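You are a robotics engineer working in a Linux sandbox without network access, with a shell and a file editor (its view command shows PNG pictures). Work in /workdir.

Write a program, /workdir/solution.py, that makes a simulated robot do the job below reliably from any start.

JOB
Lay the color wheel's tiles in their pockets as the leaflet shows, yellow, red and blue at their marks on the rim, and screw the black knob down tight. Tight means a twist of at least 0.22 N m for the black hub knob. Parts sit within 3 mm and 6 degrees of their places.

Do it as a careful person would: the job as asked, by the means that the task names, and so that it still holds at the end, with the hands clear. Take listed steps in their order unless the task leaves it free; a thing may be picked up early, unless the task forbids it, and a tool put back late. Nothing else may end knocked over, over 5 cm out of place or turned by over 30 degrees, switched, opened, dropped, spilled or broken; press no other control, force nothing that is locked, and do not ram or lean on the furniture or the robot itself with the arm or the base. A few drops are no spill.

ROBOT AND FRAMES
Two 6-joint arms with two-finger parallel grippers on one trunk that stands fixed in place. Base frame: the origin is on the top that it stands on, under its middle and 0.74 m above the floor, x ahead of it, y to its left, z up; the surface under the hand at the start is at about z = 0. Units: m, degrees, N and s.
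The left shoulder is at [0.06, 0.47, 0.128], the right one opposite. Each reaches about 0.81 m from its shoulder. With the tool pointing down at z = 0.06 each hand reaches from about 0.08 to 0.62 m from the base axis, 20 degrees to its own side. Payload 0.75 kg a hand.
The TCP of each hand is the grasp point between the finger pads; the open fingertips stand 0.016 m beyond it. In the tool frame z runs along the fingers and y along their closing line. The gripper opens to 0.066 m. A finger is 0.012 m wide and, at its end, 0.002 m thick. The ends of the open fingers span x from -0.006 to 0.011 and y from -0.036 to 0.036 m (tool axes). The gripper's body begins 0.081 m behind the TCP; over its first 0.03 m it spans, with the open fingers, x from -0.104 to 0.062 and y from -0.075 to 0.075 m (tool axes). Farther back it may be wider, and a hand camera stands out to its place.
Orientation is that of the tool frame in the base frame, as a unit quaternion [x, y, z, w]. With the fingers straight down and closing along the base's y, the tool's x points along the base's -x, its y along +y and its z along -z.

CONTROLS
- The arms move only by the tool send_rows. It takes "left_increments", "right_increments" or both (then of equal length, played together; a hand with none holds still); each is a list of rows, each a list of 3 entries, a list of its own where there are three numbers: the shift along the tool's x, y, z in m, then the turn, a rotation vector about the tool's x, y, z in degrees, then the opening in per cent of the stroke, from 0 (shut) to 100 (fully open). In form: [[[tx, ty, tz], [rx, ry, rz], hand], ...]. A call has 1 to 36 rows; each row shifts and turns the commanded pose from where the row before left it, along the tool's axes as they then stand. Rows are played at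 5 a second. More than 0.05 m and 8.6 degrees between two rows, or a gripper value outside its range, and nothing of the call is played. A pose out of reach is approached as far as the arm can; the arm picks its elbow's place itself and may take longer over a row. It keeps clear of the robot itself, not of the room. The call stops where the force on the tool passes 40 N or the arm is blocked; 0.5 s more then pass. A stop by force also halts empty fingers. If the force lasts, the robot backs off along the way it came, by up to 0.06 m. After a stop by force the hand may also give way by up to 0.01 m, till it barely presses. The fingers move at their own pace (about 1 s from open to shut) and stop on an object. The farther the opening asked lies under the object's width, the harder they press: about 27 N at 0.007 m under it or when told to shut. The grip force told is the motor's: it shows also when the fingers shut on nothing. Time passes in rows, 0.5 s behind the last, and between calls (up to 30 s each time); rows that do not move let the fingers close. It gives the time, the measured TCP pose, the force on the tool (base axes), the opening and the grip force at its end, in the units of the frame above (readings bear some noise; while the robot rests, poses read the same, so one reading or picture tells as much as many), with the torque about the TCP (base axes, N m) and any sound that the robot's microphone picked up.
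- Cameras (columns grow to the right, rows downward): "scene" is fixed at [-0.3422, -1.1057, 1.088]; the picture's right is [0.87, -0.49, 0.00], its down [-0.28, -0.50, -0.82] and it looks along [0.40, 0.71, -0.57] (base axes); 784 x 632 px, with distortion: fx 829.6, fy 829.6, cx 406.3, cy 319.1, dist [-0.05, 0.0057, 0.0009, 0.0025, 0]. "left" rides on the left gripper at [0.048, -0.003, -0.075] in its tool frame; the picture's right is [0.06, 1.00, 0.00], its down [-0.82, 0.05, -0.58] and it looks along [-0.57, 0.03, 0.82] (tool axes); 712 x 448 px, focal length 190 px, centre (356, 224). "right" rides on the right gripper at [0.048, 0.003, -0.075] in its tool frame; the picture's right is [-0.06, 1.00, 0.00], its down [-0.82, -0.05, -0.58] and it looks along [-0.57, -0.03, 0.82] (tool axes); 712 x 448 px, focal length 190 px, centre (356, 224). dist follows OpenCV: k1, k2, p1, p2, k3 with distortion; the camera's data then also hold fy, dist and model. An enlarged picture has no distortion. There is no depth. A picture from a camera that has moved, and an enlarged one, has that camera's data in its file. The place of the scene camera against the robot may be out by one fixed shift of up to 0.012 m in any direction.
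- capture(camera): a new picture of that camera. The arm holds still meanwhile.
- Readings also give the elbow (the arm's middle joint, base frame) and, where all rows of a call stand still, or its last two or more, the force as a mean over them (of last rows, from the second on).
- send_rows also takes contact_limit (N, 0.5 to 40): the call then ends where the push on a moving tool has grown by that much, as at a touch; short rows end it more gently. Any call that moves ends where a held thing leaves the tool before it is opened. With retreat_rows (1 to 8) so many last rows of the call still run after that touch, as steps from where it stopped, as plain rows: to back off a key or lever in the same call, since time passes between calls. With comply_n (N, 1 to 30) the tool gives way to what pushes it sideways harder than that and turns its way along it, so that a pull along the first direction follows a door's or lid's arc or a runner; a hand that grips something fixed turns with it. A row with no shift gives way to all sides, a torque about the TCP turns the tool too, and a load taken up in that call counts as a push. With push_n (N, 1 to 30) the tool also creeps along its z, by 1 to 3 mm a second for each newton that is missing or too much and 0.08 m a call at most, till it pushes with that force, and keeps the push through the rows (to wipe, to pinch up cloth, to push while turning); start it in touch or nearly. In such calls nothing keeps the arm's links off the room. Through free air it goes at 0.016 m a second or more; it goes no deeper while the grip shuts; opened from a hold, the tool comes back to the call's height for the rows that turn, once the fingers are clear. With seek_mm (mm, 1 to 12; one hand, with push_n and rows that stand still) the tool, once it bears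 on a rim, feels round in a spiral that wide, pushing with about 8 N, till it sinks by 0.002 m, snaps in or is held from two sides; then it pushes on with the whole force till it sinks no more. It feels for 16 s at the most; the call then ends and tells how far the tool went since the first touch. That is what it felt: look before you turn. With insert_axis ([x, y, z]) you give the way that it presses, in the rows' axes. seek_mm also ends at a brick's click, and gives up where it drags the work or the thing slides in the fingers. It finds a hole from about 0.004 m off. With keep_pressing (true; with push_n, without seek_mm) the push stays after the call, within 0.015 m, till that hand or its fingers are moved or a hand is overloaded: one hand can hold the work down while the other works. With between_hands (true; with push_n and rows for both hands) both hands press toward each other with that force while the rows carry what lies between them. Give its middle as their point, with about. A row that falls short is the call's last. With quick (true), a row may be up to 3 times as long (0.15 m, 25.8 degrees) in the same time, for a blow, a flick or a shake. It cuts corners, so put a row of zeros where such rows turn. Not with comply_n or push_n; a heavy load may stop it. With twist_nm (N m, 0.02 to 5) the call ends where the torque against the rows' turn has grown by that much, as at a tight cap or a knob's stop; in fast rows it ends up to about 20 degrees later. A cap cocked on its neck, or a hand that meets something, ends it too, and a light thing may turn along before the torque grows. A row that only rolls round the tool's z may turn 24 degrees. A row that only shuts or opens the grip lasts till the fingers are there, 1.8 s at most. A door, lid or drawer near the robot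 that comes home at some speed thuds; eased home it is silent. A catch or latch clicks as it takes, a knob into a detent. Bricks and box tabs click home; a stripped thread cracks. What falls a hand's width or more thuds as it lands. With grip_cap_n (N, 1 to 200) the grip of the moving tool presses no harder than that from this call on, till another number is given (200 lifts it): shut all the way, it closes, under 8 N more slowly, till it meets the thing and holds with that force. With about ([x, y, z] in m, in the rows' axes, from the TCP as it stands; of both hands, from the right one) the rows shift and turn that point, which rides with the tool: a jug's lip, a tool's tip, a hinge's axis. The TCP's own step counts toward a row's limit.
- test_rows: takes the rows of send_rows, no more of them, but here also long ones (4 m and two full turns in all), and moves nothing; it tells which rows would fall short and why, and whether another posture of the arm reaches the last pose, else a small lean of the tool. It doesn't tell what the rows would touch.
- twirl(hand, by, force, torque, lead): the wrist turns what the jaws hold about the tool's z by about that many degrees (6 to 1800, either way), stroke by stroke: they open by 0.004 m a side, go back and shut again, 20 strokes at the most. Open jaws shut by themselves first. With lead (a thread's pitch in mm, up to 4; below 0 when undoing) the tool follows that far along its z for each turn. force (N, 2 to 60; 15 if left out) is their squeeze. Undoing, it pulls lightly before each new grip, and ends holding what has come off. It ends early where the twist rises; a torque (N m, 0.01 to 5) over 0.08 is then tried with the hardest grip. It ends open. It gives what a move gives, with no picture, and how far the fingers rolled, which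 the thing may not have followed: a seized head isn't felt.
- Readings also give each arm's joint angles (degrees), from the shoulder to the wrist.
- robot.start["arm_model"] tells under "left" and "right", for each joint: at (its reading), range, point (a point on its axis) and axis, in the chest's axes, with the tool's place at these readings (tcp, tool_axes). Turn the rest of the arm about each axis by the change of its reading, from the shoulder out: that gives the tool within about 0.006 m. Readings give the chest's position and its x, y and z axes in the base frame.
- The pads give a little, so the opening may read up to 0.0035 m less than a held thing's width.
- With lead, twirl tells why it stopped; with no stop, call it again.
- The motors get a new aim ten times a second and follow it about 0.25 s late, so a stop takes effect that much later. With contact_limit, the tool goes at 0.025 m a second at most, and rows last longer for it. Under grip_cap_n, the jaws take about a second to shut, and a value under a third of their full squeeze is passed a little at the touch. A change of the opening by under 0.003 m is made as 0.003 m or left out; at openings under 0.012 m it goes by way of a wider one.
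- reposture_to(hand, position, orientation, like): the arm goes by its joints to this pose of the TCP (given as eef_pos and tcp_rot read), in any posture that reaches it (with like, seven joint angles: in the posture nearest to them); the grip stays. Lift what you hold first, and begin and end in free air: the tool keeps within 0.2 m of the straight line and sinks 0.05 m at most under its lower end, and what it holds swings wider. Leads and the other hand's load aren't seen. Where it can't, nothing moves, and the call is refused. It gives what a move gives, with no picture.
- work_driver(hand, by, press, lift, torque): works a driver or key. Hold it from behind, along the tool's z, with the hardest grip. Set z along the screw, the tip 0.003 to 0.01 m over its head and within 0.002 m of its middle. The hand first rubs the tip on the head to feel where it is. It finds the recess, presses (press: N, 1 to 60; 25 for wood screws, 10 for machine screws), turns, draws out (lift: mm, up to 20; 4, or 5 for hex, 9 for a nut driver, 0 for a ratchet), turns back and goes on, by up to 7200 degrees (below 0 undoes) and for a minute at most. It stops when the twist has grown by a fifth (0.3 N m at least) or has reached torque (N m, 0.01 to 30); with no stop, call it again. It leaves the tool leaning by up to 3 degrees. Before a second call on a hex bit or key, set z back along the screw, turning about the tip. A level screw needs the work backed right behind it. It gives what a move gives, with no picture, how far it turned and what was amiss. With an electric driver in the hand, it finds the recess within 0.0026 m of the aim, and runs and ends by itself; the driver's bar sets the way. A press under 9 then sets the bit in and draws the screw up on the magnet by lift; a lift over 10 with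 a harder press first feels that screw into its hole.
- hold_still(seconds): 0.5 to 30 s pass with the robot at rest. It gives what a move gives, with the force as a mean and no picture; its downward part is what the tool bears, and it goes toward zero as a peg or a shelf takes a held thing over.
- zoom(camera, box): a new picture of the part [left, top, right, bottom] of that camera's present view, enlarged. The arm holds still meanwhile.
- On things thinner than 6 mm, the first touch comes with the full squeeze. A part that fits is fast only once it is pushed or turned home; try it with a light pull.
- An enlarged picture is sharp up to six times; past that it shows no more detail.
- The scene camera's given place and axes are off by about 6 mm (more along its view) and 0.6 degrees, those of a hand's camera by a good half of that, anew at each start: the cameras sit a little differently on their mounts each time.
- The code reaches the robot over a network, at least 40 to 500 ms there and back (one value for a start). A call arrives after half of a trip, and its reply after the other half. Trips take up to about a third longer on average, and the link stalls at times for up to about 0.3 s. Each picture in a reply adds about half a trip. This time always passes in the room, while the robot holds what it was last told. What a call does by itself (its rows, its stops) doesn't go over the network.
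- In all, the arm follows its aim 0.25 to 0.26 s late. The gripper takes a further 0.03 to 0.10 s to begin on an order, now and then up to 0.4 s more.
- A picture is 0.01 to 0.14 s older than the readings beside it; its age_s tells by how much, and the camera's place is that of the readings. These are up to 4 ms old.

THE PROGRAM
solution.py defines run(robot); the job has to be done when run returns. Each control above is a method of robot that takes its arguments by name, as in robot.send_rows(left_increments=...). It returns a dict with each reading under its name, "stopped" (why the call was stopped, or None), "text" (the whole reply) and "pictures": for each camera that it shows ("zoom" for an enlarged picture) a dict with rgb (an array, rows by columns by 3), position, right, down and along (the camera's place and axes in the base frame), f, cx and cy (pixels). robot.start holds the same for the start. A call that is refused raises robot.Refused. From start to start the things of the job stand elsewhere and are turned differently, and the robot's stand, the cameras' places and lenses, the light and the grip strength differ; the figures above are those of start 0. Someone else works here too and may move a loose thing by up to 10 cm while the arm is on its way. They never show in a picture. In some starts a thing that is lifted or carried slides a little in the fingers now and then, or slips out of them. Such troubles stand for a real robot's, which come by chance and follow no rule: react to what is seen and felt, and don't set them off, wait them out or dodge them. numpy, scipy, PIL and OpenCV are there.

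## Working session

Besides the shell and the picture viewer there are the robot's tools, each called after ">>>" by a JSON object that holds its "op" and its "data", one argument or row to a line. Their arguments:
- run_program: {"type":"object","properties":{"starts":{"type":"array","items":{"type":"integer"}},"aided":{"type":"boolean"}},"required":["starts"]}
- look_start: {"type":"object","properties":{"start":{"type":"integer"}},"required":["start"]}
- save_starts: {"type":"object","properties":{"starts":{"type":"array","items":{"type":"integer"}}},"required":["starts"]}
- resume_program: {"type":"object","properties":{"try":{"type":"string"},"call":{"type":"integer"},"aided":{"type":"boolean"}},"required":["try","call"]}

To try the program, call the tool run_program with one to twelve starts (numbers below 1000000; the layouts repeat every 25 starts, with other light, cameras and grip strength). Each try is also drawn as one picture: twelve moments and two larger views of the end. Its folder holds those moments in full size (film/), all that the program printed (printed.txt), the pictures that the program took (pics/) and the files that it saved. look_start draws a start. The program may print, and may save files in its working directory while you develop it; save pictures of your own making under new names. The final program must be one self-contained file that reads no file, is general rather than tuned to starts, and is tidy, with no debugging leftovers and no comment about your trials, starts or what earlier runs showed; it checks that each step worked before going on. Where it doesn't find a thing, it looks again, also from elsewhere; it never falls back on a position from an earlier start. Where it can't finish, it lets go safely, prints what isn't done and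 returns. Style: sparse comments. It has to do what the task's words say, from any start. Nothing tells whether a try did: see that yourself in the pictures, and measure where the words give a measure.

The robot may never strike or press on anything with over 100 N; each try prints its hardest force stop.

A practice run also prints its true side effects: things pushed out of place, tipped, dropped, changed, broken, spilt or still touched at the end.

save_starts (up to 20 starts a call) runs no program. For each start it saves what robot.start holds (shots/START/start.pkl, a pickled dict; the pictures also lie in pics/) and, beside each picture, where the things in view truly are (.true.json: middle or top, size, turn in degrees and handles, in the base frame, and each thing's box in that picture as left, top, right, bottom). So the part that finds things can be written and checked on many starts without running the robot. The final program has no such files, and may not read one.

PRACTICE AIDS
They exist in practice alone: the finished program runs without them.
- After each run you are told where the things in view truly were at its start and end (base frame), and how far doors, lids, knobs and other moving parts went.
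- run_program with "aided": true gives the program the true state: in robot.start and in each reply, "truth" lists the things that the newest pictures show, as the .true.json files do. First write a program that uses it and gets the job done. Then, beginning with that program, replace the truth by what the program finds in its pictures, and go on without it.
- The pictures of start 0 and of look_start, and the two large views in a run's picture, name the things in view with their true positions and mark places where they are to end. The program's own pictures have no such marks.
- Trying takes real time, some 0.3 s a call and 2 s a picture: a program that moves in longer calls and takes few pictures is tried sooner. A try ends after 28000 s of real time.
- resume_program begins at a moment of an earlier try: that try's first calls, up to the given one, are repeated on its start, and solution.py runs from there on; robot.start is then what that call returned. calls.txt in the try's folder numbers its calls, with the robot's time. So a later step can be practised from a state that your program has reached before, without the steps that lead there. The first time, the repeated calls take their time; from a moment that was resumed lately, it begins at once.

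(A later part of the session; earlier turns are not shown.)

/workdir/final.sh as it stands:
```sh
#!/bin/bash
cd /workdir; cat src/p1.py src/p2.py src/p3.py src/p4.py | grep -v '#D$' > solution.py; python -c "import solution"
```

View /workdir/tmp/a.png

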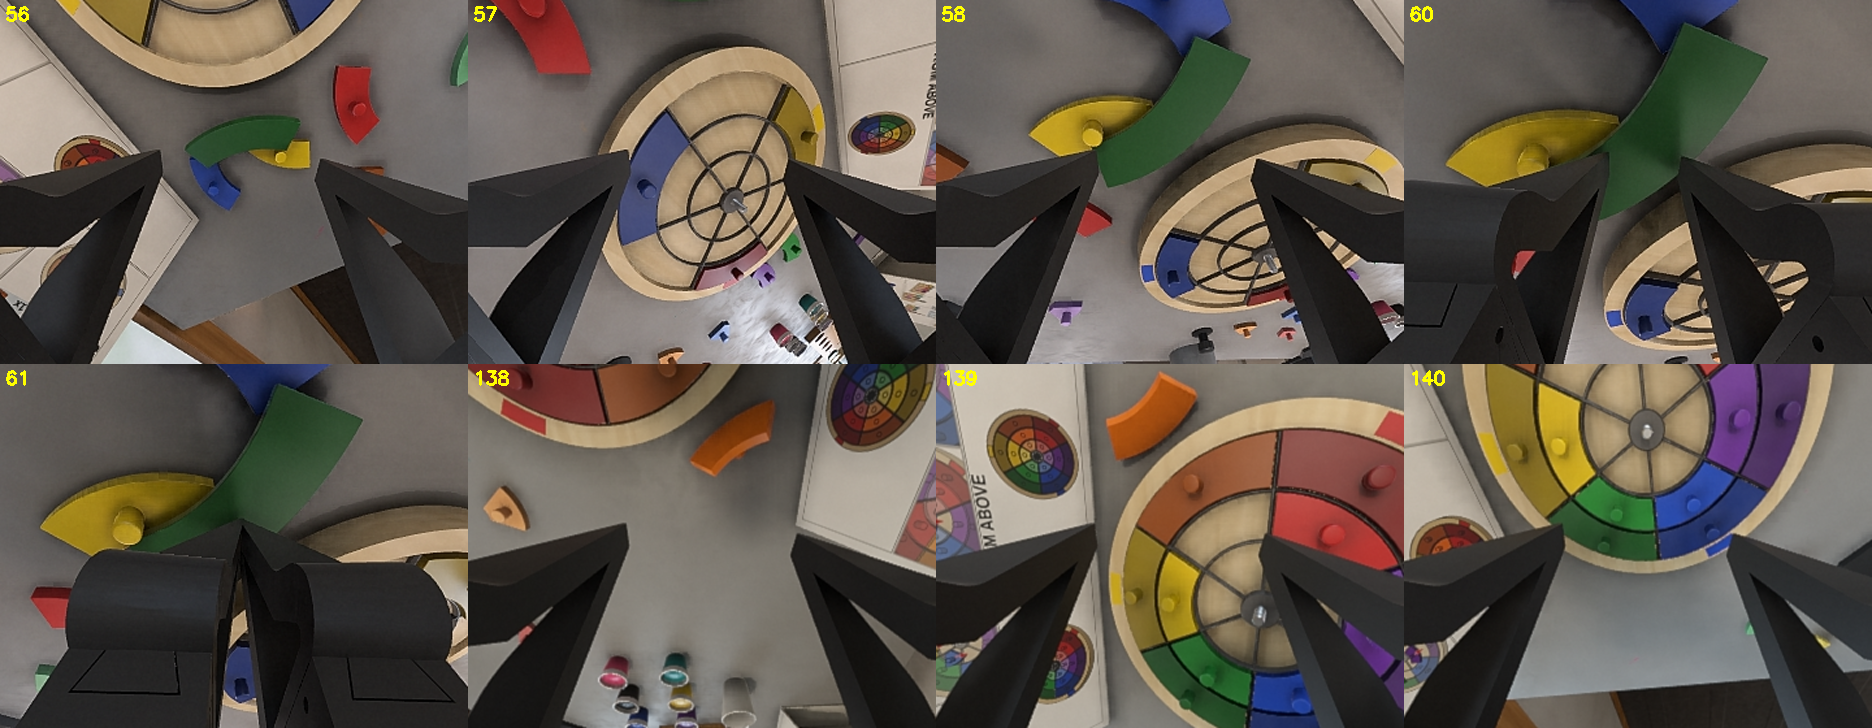

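```bash
cd /workdir && ./final.sh && wc -l solution.py && python -c "import ast;ast.parse(open('solution.py').read())" && grep -n "open(\|import \|#D" solution.py | head -30; ls runs | tail -10
```

```text
1590 solution.py
6:from contextlib import suppress
7:from dataclasses import dataclass
8:from functools import cached_property, lru_cache
10:import cv2
11:import numpy as np
12:from scipy.optimize import least_squares
13:from scipy.spatial.transform import Rotation
028_start168
028_start193
028_start224
028_start226
028_start228
028_start237
029_start229
029_start230
029_start231
029_start239
```

```bash
cd /workdir && sed -n 1,520p solution.py
```

```text
"""Lays the colour wheel's tiles in their pockets and screws the hub knob tight.

The hand cameras do all the measuring. Each arm is first calibrated on the board; a part is
then steered to its place by fitting it and the board in the same picture.
"""
from contextlib import suppress
from dataclasses import dataclass
from functools import cached_property, lru_cache

import cv2
import numpy as np
from scipy.optimize import least_squares
from scipy.spatial.transform import Rotation

DEG = np.pi / 180
MM = 0.001

# The board's frame has x toward the yellow mark; a tile's frame lies under its peg, x outward.
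BOARD_RADIUS, RIM_RADIUS, HUB_RADIUS = 0.137, 0.1218, 0.015
FLOOR, RIB_TOP, RIM_TOP = 0.020, 0.0248, 0.026
RIB_RADII = (0.052, 0.086)
RINGS = {"dark": (0.088, 0.120, 0.104), "bright": (0.054, 0.084, 0.069),
         "light": (0.016, 0.050, 0.036)}  # inner, outer and peg radius
SECTORS = {"blue": 120, "red": -120, "yellow": 0, "green": 60, "purple": 180, "orange": -60}
MARKS = ("yellow", "red", "blue")
TILE_TOP, TILE_GAP, PEG_TOP, PEG_RADIUS = 0.008, 0.002, 0.023, 0.006
FLANGE_RADIUS, FLANGE_TOP, HEAD_RADIUS, HEAD_BOTTOM, KNOB_TOP = 0.021, 0.003, 0.0148, 0.021, 0.0345
THREAD_TOP, KNOB_HOME = 0.0373, 0.0285  # the knob's underside when set on, and when screwed down
STROKE = 150 * DEG  # the wrist rolls from -STROKE to STROKE
FINAL_TWIST = 0.47  # as read, which includes up to 0.16 N m of the wrist's friction
# Each colour's range of hue, and its least chroma in plain light and in glare.
HUES = {"red": (-35, 9, 0.28, 0.2), "orange": (9, 36, 0.37, 0.24), "yellow": (44, 80, 0.38, 0.33),
        "green": (100, 178, 0.22, 0.18), "blue": (-160, -115, 0.28, 0.22),
        "purple": (-115, -65, 0.22, 0.18)}
WOOD_HUE = 40

# Outline of one finger as its camera sees it, in tool axes, y counted from the pad.
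FINGER_EDGES = MM * np.array([[[19.76, 27.34, -41.26], [10.23, 6.82, 5.86]],
                              [[11.61, 0.0, 16.0], [1.2, 0.0, 16.0]],
                              [[-1.4, 0.0, 16.0], [-24.08, 6.29, -46.48]]])
KNUCKLE = MM * np.array([[26.1, 80.0, -47.0], [26.5, 15.0, -45.0]])
# Half of the hand's outline (x, y) at several z, in tool axes.
HAND_SECTIONS = {
    0.0: [(0.012, 0.02), (-0.012, 0.02)],
    -0.05: [(0.03, 0.06), (-0.03, 0.06)],
    -0.081: [(0.062, 0.025), (0.04, 0.075), (-0.04, 0.075), (-0.104, 0.025)],
    -0.13: [(0.062, 0.025), (0.04, 0.075), (-0.04, 0.075), (-0.108, 0.025)],
    -0.22: [(0.04, 0.04), (-0.04, 0.04)]}
FINGERTIPS = np.array([(x, y, 0.016) for x in (-0.006, 0.011) for y in (-0.036, 0.036)])
# Tilts of a grasp and their costs; those above zero bring the hand's bulky side down.
TILTS = {0: 0.0, 12: 1.2, -12: 1.2, 24: 2.4, -24: 2.4, -32: 4.5, -40: 7.0}
TRUNK_RADIUS, FOOT_RADIUS = 0.04, 0.083
LEAFLET_HEIGHT, WALL = 0.29, 0.19  # the wall stands this far behind the leaflet's foot
APPROACH = 0.05  # the hand takes its first look at a part from this much higher
CARRY = 0.058  # a part's underside clears every peg and the stud at this height
CLEAR = 0.085  # this height clears the knob on its stud, and the paint pots
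POTS = 0.25  # this far right of the board, the hand or its load may come over the pots
WIDE = 0.066


class Trouble(Exception):
    """A step could not be done."""


def rot_z(angle):
    c, s = np.cos(angle), np.sin(angle)
    return np.array([[c, -s, 0], [s, c, 0], [0, 0, 1.0]])


def rot_y(angle):
    c, s = np.cos(angle), np.sin(angle)
    return np.array([[c, 0, s], [0, 1.0, 0], [-s, 0, c]])


def rot(vector):
    return cv2.Rodrigues(np.array(vector, float))[0]


def rotvec(matrix):
    return Rotation.from_matrix(matrix).as_rotvec()


def frame(rotation=None, position=(0, 0, 0)):
    pose = np.eye(4)
    if rotation is not None:
        pose[:3, :3] = rotation
    pose[:3, 3] = position
    return pose


def flat(x, y, z=0.0, yaw=0.0):
    return frame(rot_z(yaw), (x, y, z))


def invert(pose):
    return frame(pose[:3, :3].T, -pose[:3, :3].T @ pose[:3, 3])


def nudge(vector):
    return frame(rot(vector[3:6]), vector[:3])


def difference(a, b):
    """The shift and turn, in a's axes, that lead from a to b."""
    step = invert(a) @ b
    return np.r_[step[:3, 3], rotvec(step[:3, :3])]


def transform(pose, points):
    return np.asarray(points) @ pose[:3, :3].T + pose[:3, 3]


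def raised(pose, by):
    return flat(0, 0, by) @ pose


def backed(pose, by):
    """A tool that points down, drawn back along its own axis till it is this much higher."""
    return pose @ flat(0, 0, by / pose[2, 2])


def yaw_of(pose):
    return np.arctan2(pose[1, 0], pose[0, 0])


def tilt_of(pose):
    return np.arccos(min(1.0, abs(pose[2, 2])))


def levelled(pose, z=0.0):
    return flat(pose[0, 3], pose[1, 3], z, yaw_of(pose))


def bearing(vector):
    return np.arctan2(vector[1], vector[0])


def directions(angles):
    return np.stack([np.cos(angles), np.sin(angles), np.zeros_like(angles)], -1)


def circles(radius, heights, count=12):
    ring = radius * directions(np.arange(count) * 2 * np.pi / count)
    return np.vstack([ring + [0, 0, z] for z in heights])


def spread(shift, height, tilt, yaw):
    """Uncertainty of a pose, from millimetres and degrees."""
    return np.array([shift * MM, shift * MM, height * MM, tilt * DEG, tilt * DEG, yaw * DEG])


UP = np.array([0, 0, 1.0])
DOWN = rot_y(np.pi)


class Arm:
    """One arm: its kinematics, its calibration, its moves and its camera."""

    PLAY = DEG * np.array([0.25, 0.0, 0.45, 0.22, 0.18, 0.28])
    DEADBAND = DEG * np.array([0.07, 0.05, 0.08, 0.15, 0.12, 0.15])

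    def __init__(self, robot, side):
        self.robot, self.side, self.reply = robot, side, robot.start
        model = robot.start["arm_model"][side]
        chest = np.array(robot.start["chest position"])
        used = [0, 1, 3, 4, 5, 6]
        points, axes = np.array(model["point"])[used] + chest, np.array(model["axis"])[used]
        tool = frame(np.array(model["tool_axes"]).T, np.array(model["tcp"]) + chest)
        self.shoulder = points[1]
        joints = [points[1], points[2], points[4], tool[:3, 3]]
        self.links = np.linalg.norm(np.diff(joints, axis=0), axis=1)
        self.q = self.inverse(tool)
        across = rot_z(self.q[0])[:, 1]
        own_axes = [UP, across, across, points[4] - points[2], across, tool[:3, 2]]
        signs = np.sign((axes * own_axes).sum(1))
        room = DEG * (np.array(model["range"])[used] - np.array(model["at"])[used, None])
        self.limits = np.sort(self.q[:, None] + signs[:, None] * room, axis=1)
        self.nominal_mount = invert(self.read_pose()) @ camera_frame(robot.start["pictures"][side])
        self.mount = self.nominal_mount
        self.errors = np.zeros(15)  # joint offsets, shift of the base, offset of the tool
        self.balance = np.ones(3)
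        self.opening = 100.0
        self.part, self.held = None, None  # what the hand holds, and its pose in the tool
        self.leaflet = None  # where this arm's camera has the leaflet
        self.command = self.q.copy()
        self.heading = np.zeros(6)
        self.bias, self.fresh = np.zeros(6), np.zeros(6, bool)

    def forward(self, q):
        upper = rot_z(q[0]) @ rot_y(q[1])
        fore = upper @ rot_y(q[2])
        tool = fore @ rot_z(q[3]) @ rot_y(q[4]) @ rot_z(q[5])
        return frame(tool, self.shoulder + self.links @ [upper[:, 2], fore[:, 2], tool[:, 2]])

    def inverse(self, pose):
        upper, fore, hand = self.links
        x, y, z = pose[:3, 3] - hand * pose[:3, 2] - self.shoulder
        cosine = (x * x + y * y + z * z - upper ** 2 - fore ** 2) / (2 * upper * fore)
        bend = np.arccos(np.clip(cosine, -1, 1))
        lift = (np.arctan2(np.hypot(x, y), z)
                - np.arctan2(fore * np.sin(bend), upper + fore * np.cos(bend)))
        waist = np.arctan2(y, x)
        m = (rot_z(waist) @ rot_y(lift + bend)).T @ pose[:3, :3]
        return np.array([waist, lift, bend, np.arctan2(m[1, 2], m[0, 2]),
                         np.arccos(np.clip(m[2, 2], -1, 1)), np.arctan2(m[2, 1], -m[2, 0])])

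    def pose(self, q=None, errors=None):
        """Where the tool truly is at these joint readings."""
        q = self.q if q is None else q
        errors = self.errors if errors is None else errors
        return frame(None, errors[6:9]) @ self.forward(q + errors[:6]) @ nudge(errors[9:])

    def joints(self, pose):
        """The joint readings at which the tool is truly at this pose."""
        errors = self.errors
        return self.inverse(frame(None, -errors[6:9]) @ pose @ nudge(-errors[9:])) - errors[:6]

    def slack(self, q):
        """The angle left to the nearest limit of a joint or of the reach."""
        stretch = min(q[2], q[2] + self.errors[2]) - 12 * DEG
        return min((q - self.limits[:, 0]).min(), (self.limits[:, 1] - q).min(), stretch / 2,
                   q[4] - 12 * DEG, 80 * DEG - abs(q[3]), 125 * DEG - abs(q[0]))

    @property
    def width(self):
        return self.reply[self.side + "_width"]

    @property
    def twist(self):
        """The torque against a clockwise turn of the tool, the wrist's friction included."""
        return -self.read_pose()[:3, 2] @ self.reply[self.side + "_ft_torque"]

    def read_pose(self):
        return frame(Rotation.from_quat(self.reply[self.side + "_tcp_rot"]).as_matrix(),
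                     self.reply[self.side + "_eef_pos"])

    def note(self, reply):
        self.reply = reply
        self.q = self.inverse(self.read_pose())

    def lag(self, q, heading):
        """How far the soft joints rest from their command after moving this way."""
        reach = self.links[0] * np.sin(q[1]) + self.links[1] * np.sin(q[1] + q[2])
        sag, play = np.zeros(6), self.PLAY.copy()
        sag[1] = DEG * np.interp(reach, [0.1, 0.22, 0.46, 0.56], [0.0, 0.4, 1.12, 1.27])
        play[1] = DEG * np.interp(reach, [0.22, 0.46, 0.56], [0.4, 0.72, 0.85])
        sag[2] = 0.45 * DEG
        return sag + self.bias - play * heading

    def anchor(self):
        """Makes the commanded pose known by naming it outright."""
        self.heading = np.zeros(6)
        self.command = self.q - self.lag(self.q, self.heading)
        aim = self.forward(self.command)
        with suppress(self.robot.Refused):
            self.note(self.robot.reposture_to(
                hand=self.side, position=aim[:3, 3].tolist(),
                orientation=Rotation.from_matrix(aim[:3, :3]).as_quat().tolist(),
                like=list(self.reply[self.side + "_joint angles"])))

    def follow(self, path, width=None, rest=1, touching=False):
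        """Goes through these joint readings, one a row."""
        if width is not None:
            self.opening = float(np.clip(100 * width / WIDE, 0, 100))
        rows, last = [], self.q
        for q in path:
            moving = np.abs(q - last) > self.DEADBAND
            self.heading = np.where(moving, np.sign(q - last), self.heading)
            aim = np.where(moving, q - self.lag(q, self.heading), self.command)
            last = np.where(moving, q, last)
            rows += self.rows_to(aim)
        self.fresh = (last != self.q) & (not touching)
        hitch = self.play(rows + [[[0, 0, 0], [0, 0, 0], self.opening]] * rest)
        if hitch:
            raise Trouble(f"the {self.side} arm did not get there ({hitch})")

    def rows_to(self, aim):
        aim = np.clip(aim, self.limits[:, 0] + DEG, self.limits[:, 1] - DEG)
        step = difference(self.forward(self.command), self.forward(aim))
        count = 1 + int(max(np.linalg.norm(step[:3]) / 0.048, np.linalg.norm(step[3:]) / (8.4 * DEG)))
        turn = step[3:] / count
        self.command = aim
        return [[(rot(-i * turn) @ step[:3] / count).tolist(), (turn / DEG).tolist(), self.opening]
                for i in range(count)]

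    def play(self, rows, **options):
        """Sends rows. Gives the reason if they did not run to their end."""
        for i in range(0, len(rows), 36):
            try:
                self.note(self.robot.send_rows(**{self.side + "_increments": rows[i:i + 36]}, **options))
            except self.robot.Refused as refusal:
                raise Trouble(f"a move was refused ({refusal})") from refusal
            stopped = self.reply["stopped"]
            if stopped or "out of reach" in self.reply["text"]:
                self.heading, self.fresh = np.zeros(6), np.zeros(6, bool)
                self.command = self.q.copy() if stopped else self.q - self.lag(self.q, self.heading)
                return stopped or "out of reach"
        return None

    def blend(self, first, last, share, position):
        """Joint readings with the tool at position and the wrist this share of the way round."""
        wrist = first + share * (last - first)
        return np.r_[self.joints(frame(self.pose(wrist)[:3, :3], position))[:5], wrist[5]]

    def line(self, first, last, step=0.03):
        """Joint readings along a straight way of the tool, with the wrist turning evenly."""
        a, b = self.pose(first)[:3, 3], self.pose(last)[:3, 3]
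        turn = np.abs(last - first)
        count = 1 + int(max(np.linalg.norm(b - a) / step,
                            (abs(last[0] - first[0] - last[5] + first[5]) + turn[3:5].max() / 2) / (8 * DEG)))
        return [self.blend(first, last, s, a + s * (b - a)) for s in np.arange(1, count) / count] + [last]

    def lifted(self, q, floor):
        """These joint readings, or higher ones if the fingers or their load would be under floor."""
        pose = self.pose(q)
        lowest = FINGERTIPS if self.part is None else transform(self.held, self.part.outline)
        lack = floor - transform(pose, lowest)[:, 2].min()
        return q if lack <= 0 else np.r_[self.joints(raised(pose, lack))[:5], q[5]]

    def swung(self, q, rise):
        """These joint readings with the TCP raised by the shoulder alone."""
        reach = np.linalg.norm((self.pose(q)[:3, 3] - self.shoulder)[:2])
        return q - [0, rise / reach, 0, 0, 0, 0]

    def go(self, goal, width=None, step=0.008, touching=False):
        self.follow(self.line(self.q, goal, step), width, touching=touching)

    def grip(self, width):
        self.follow([], width, rest=2)

    def relax(self, goal):
        """Commands the goal with no allowance for friction, so that the joints do not creep off it."""
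        self.heading = np.zeros(6)
        q = np.r_[self.joints(goal)[:5], self.q[5]]
        self.play(self.rows_to(q - self.lag(q, self.heading)))

    def roll(self, angle, step, **options):
        """Turns the wrist alone, by at most step a row. Gives the reason if it was stopped."""
        count = 1 + int(abs(angle) / step)
        self.command = self.command + [0, 0, 0, 0, 0, angle]
        rows = [[[0, 0, 0], [0, 0, angle / count / DEG], self.opening]] * count
        return self.play(rows + [[[0, 0, 0], [0, 0, 0], self.opening]], **options)

    def look(self):
        view = View(self, self.robot.capture(camera=self.side)["pictures"][self.side])
        self.q = view.q
        surprise = self.q - self.command - self.lag(self.q, self.heading)
        self.bias += 0.3 * self.fresh * np.clip(surprise, -0.6 * DEG, 0.6 * DEG)
        self.bias = np.clip(self.bias, -0.7 * DEG, 0.7 * DEG)
        self.fresh[:] = False
        return view


def camera_frame(picture):
    axes = np.array([picture["right"], picture["down"], picture["along"]]).T
    return frame(Rotation.from_matrix(axes).as_matrix(), picture["position"])


class View:
    """A hand camera's picture and the arm's posture when it was taken."""

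    def __init__(self, arm, picture):
        self.arm, self.width, self.masks = arm, arm.width, {}
        self.rgb = picture["rgb"].astype(np.float32)
        self.f, self.centre = picture["f"], np.array([picture["cx"], picture["cy"]]) - 0.5
        self.q = arm.inverse(camera_frame(picture) @ invert(arm.nominal_mount))

    @property
    def tool(self):
        return self.arm.pose(self.q)

    @property
    def camera(self):
        return self.tool @ self.arm.mount

    def pixels(self, points):
        """Pixels of points given in the camera's frame."""
        uv = self.centre + self.f * points[..., :2] / np.maximum(points[..., 2:], 1e-4)
        return np.clip(uv, -9000, 9000)

    def project(self, points, pose=np.eye(4)):
        return self.pixels(transform(invert(self.camera) @ pose, points))

    def ground(self, pixel, z):
        """The point at height z that a pixel shows, if it is seen steeply enough."""
        camera = self.camera
        ray = camera[:3, :3] @ np.r_[(pixel - self.centre) / self.f, 1]
        if -ray[2] < 0.4 * np.linalg.norm(ray):
            return None
        return camera[:3, 3] + ray * (z - camera[2, 3]) / ray[2]

    def fingers(self, points, side):
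        return (points + [0, self.width / 2, 0]) * [1, side, 1]

    @cached_property
    def free(self):
        """1 where the hand does not cover the picture."""
        covered = np.zeros(self.rgb.shape[:2], np.uint8)
        covered[340:] = 1
        to_camera = invert(self.arm.mount)
        for side in (-1, 1):
            for part in (FINGER_EDGES.reshape(-1, 3), KNUCKLE):
                uv = self.pixels(transform(to_camera, self.fingers(part, side)))
                uv = np.vstack([uv, [uv[-1, 0], 500], [uv[0, 0], 500]])
                cv2.fillPoly(covered, [np.int32(np.round(uv))], 1)
        return 1 - cv2.dilate(covered, np.ones((7, 7), np.uint8))

    def clear_of(self, parts, pegs_only=False):
        """1 where neither the hand nor any of these (part, pose) pairs covers the picture."""
        covered, to_camera = np.zeros_like(self.free), invert(self.camera)
        for part, pose in parts:
            seen = to_camera @ pose
            handle = np.int32(np.round(self.pixels(transform(seen, part.handle))))
            cv2.fillConvexPoly(covered, cv2.convexHull(handle), 1)
            for z in () if pegs_only else part.layers:
                uv = self.pixels(transform(seen, part.outline + z * UP))
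                cv2.fillPoly(covered, [np.int32(np.round(uv))], 1)
        return self.free & (1 - cv2.dilate(covered, np.ones((5, 5), np.uint8)))

    @cached_property
    def light(self):
        grey = self.rgb.mean(2)
        return grey / np.median(grey[:150])

    @cached_property
    def white(self):
        return np.log(self.rgb.min(2) + 20)

    @cached_property
    def chroma(self):
        """Hue and colourfulness of each pixel, as a vector."""
        rgb = cv2.GaussianBlur(self.rgb, (0, 0), 0.7) * self.arm.balance.astype(np.float32)
        r, g, b = np.moveaxis(3 * rgb / (rgb.sum(2, keepdims=True) + 20), 2, 0)
        return np.dstack([r - (g + b) / 2, 0.866 * (g - b)])

    @cached_property
    def wood(self):
        return np.clip(likeness(self.chroma, WOOD_HUE), -0.05, 0.25) / 0.25

    def shows(self, colour):
        """1 where the picture has this colour."""
        if colour not in self.masks:
            low, high, plain, glaring = HUES[colour]
            least = np.interp(self.rgb.max(2), [195, 230], [plain, glaring])
            a, b = np.moveaxis(self.chroma, 2, 0)
            hue = np.arctan2(b, a) / DEG
            self.masks[colour] = np.uint8((hue > low) & (hue < high) & (np.hypot(a, b) > least))
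        return self.masks[colour]


def white_balance(view):
    """The gains that make the table grey."""
    uv = view.project(grid((0.3, 0.15), 0.3, 0.01, 0))
    table = sample(view.rgb, uv)[sample(view.free, uv, False) > 0]
    grey = np.median(table / (table.mean(1, keepdims=True) + 1), axis=0)
    return grey.mean() / grey


def likeness(chroma, hue):
    c, s = np.float32(np.cos(hue * DEG)), np.float32(np.sin(hue * DEG))
    return chroma[..., 0] * c + chroma[..., 1] * s - np.abs(chroma[..., 1] * c - chroma[..., 0] * s)


def sample(image, uv, smooth=True):
    maps = np.float32(uv).reshape(len(uv), -1, 2)
    values = cv2.remap(image, maps, None, cv2.INTER_LINEAR if smooth else cv2.INTER_NEAREST)
    return values.reshape(uv.shape[:-1] + image.shape[2:])


def grid(centre, half, cell, z):
    steps = np.arange(-round(half / cell), round(half / cell) + 1) * cell
    x, y = np.meshgrid(centre[0] + steps, centre[1] + steps)
    return np.dstack([x, y, np.full_like(x, z)])


class Edges:
    """Points on a thing's edges, followed across the edge in a picture."""

    def __init__(self, view, seen, points, outward, free, span, along=None):
        along = np.cross(UP, outward) if along is None else along
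        local = transform(seen, points)
        uv = view.pixels(local)
        height, width = view.rgb.shape[:2]
        keep = (uv > 4).all(1) & (uv < [width - 5, height - 5]).all(1) & (local[:, 2] > 0.01)
        keep[keep] = free[np.int32(uv[keep, 1] + 0.5), np.int32(uv[keep, 0] + 0.5)] > 0
        self.uv, local = uv[keep], local[keep]
        slope = seen[:2, :3] - (local[:, :2] / local[:, 2:])[:, :, None] * seen[2, :3]
        slope *= view.f / local[:, 2:, None]
        tangent = np.einsum("nij,nj->ni", slope, along[keep])
        normal = tangent[:, ::-1] * [-1, 1] / (np.linalg.norm(tangent, axis=1)[:, None] + 1e-9)
        gain = np.einsum("ni,nij->nj", normal, slope)
        sign = np.sign((gain * outward[keep]).sum(1))[:, None]
        self.normal, self.gain = normal * sign, gain * sign
        self.jacobian = np.hstack([self.gain, np.cross(points[keep], self.gain)])
        self.steps = search_steps(span)

    def profile(self, image, shift=0.0):
        offsets = self.steps + np.reshape(shift, (-1, 1))
        return sample(image, self.uv[:, None] + offsets[..., None] * self.normal[:, None])

    def fall(self, image, shift=0.0):
        return sum(weight * (self.profile(image, shift - reach) - self.profile(image, shift + reach))
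                   for reach, weight in ((0.5, 0.5), (1.0, 0.25)))

    def falling(self, image, least=0.04):
        return [(self.jacobian, self.fall(image) / least, 1.0)] if len(self.uv) else []


def search_steps(span):
    return np.arange(-span - 1, span + 1.01, 0.5)


def peaks(contrast, weight, span):
    """In pixels, where each row's likeliest peak of contrast lies; nan where it is under 1."""
    steps = search_steps(span)
    a, b, c = contrast[:, :-2], contrast[:, 1:-1], contrast[:, 2:]
    score = (contrast * weight)[:, 1:-1] * (b >= a) * (b >= c)
    at = np.arange(len(score)), np.argmax(score * np.exp(-0.5 * (steps[1:-1] / span) ** 2), 1)
    fine = 0.25 * (a[at] - c[at]) / np.minimum(a[at] - 2 * b[at] + c[at], -1e-6)
    return np.where(score[at] > 1, steps[at[1] + 1] + fine, np.nan)
```

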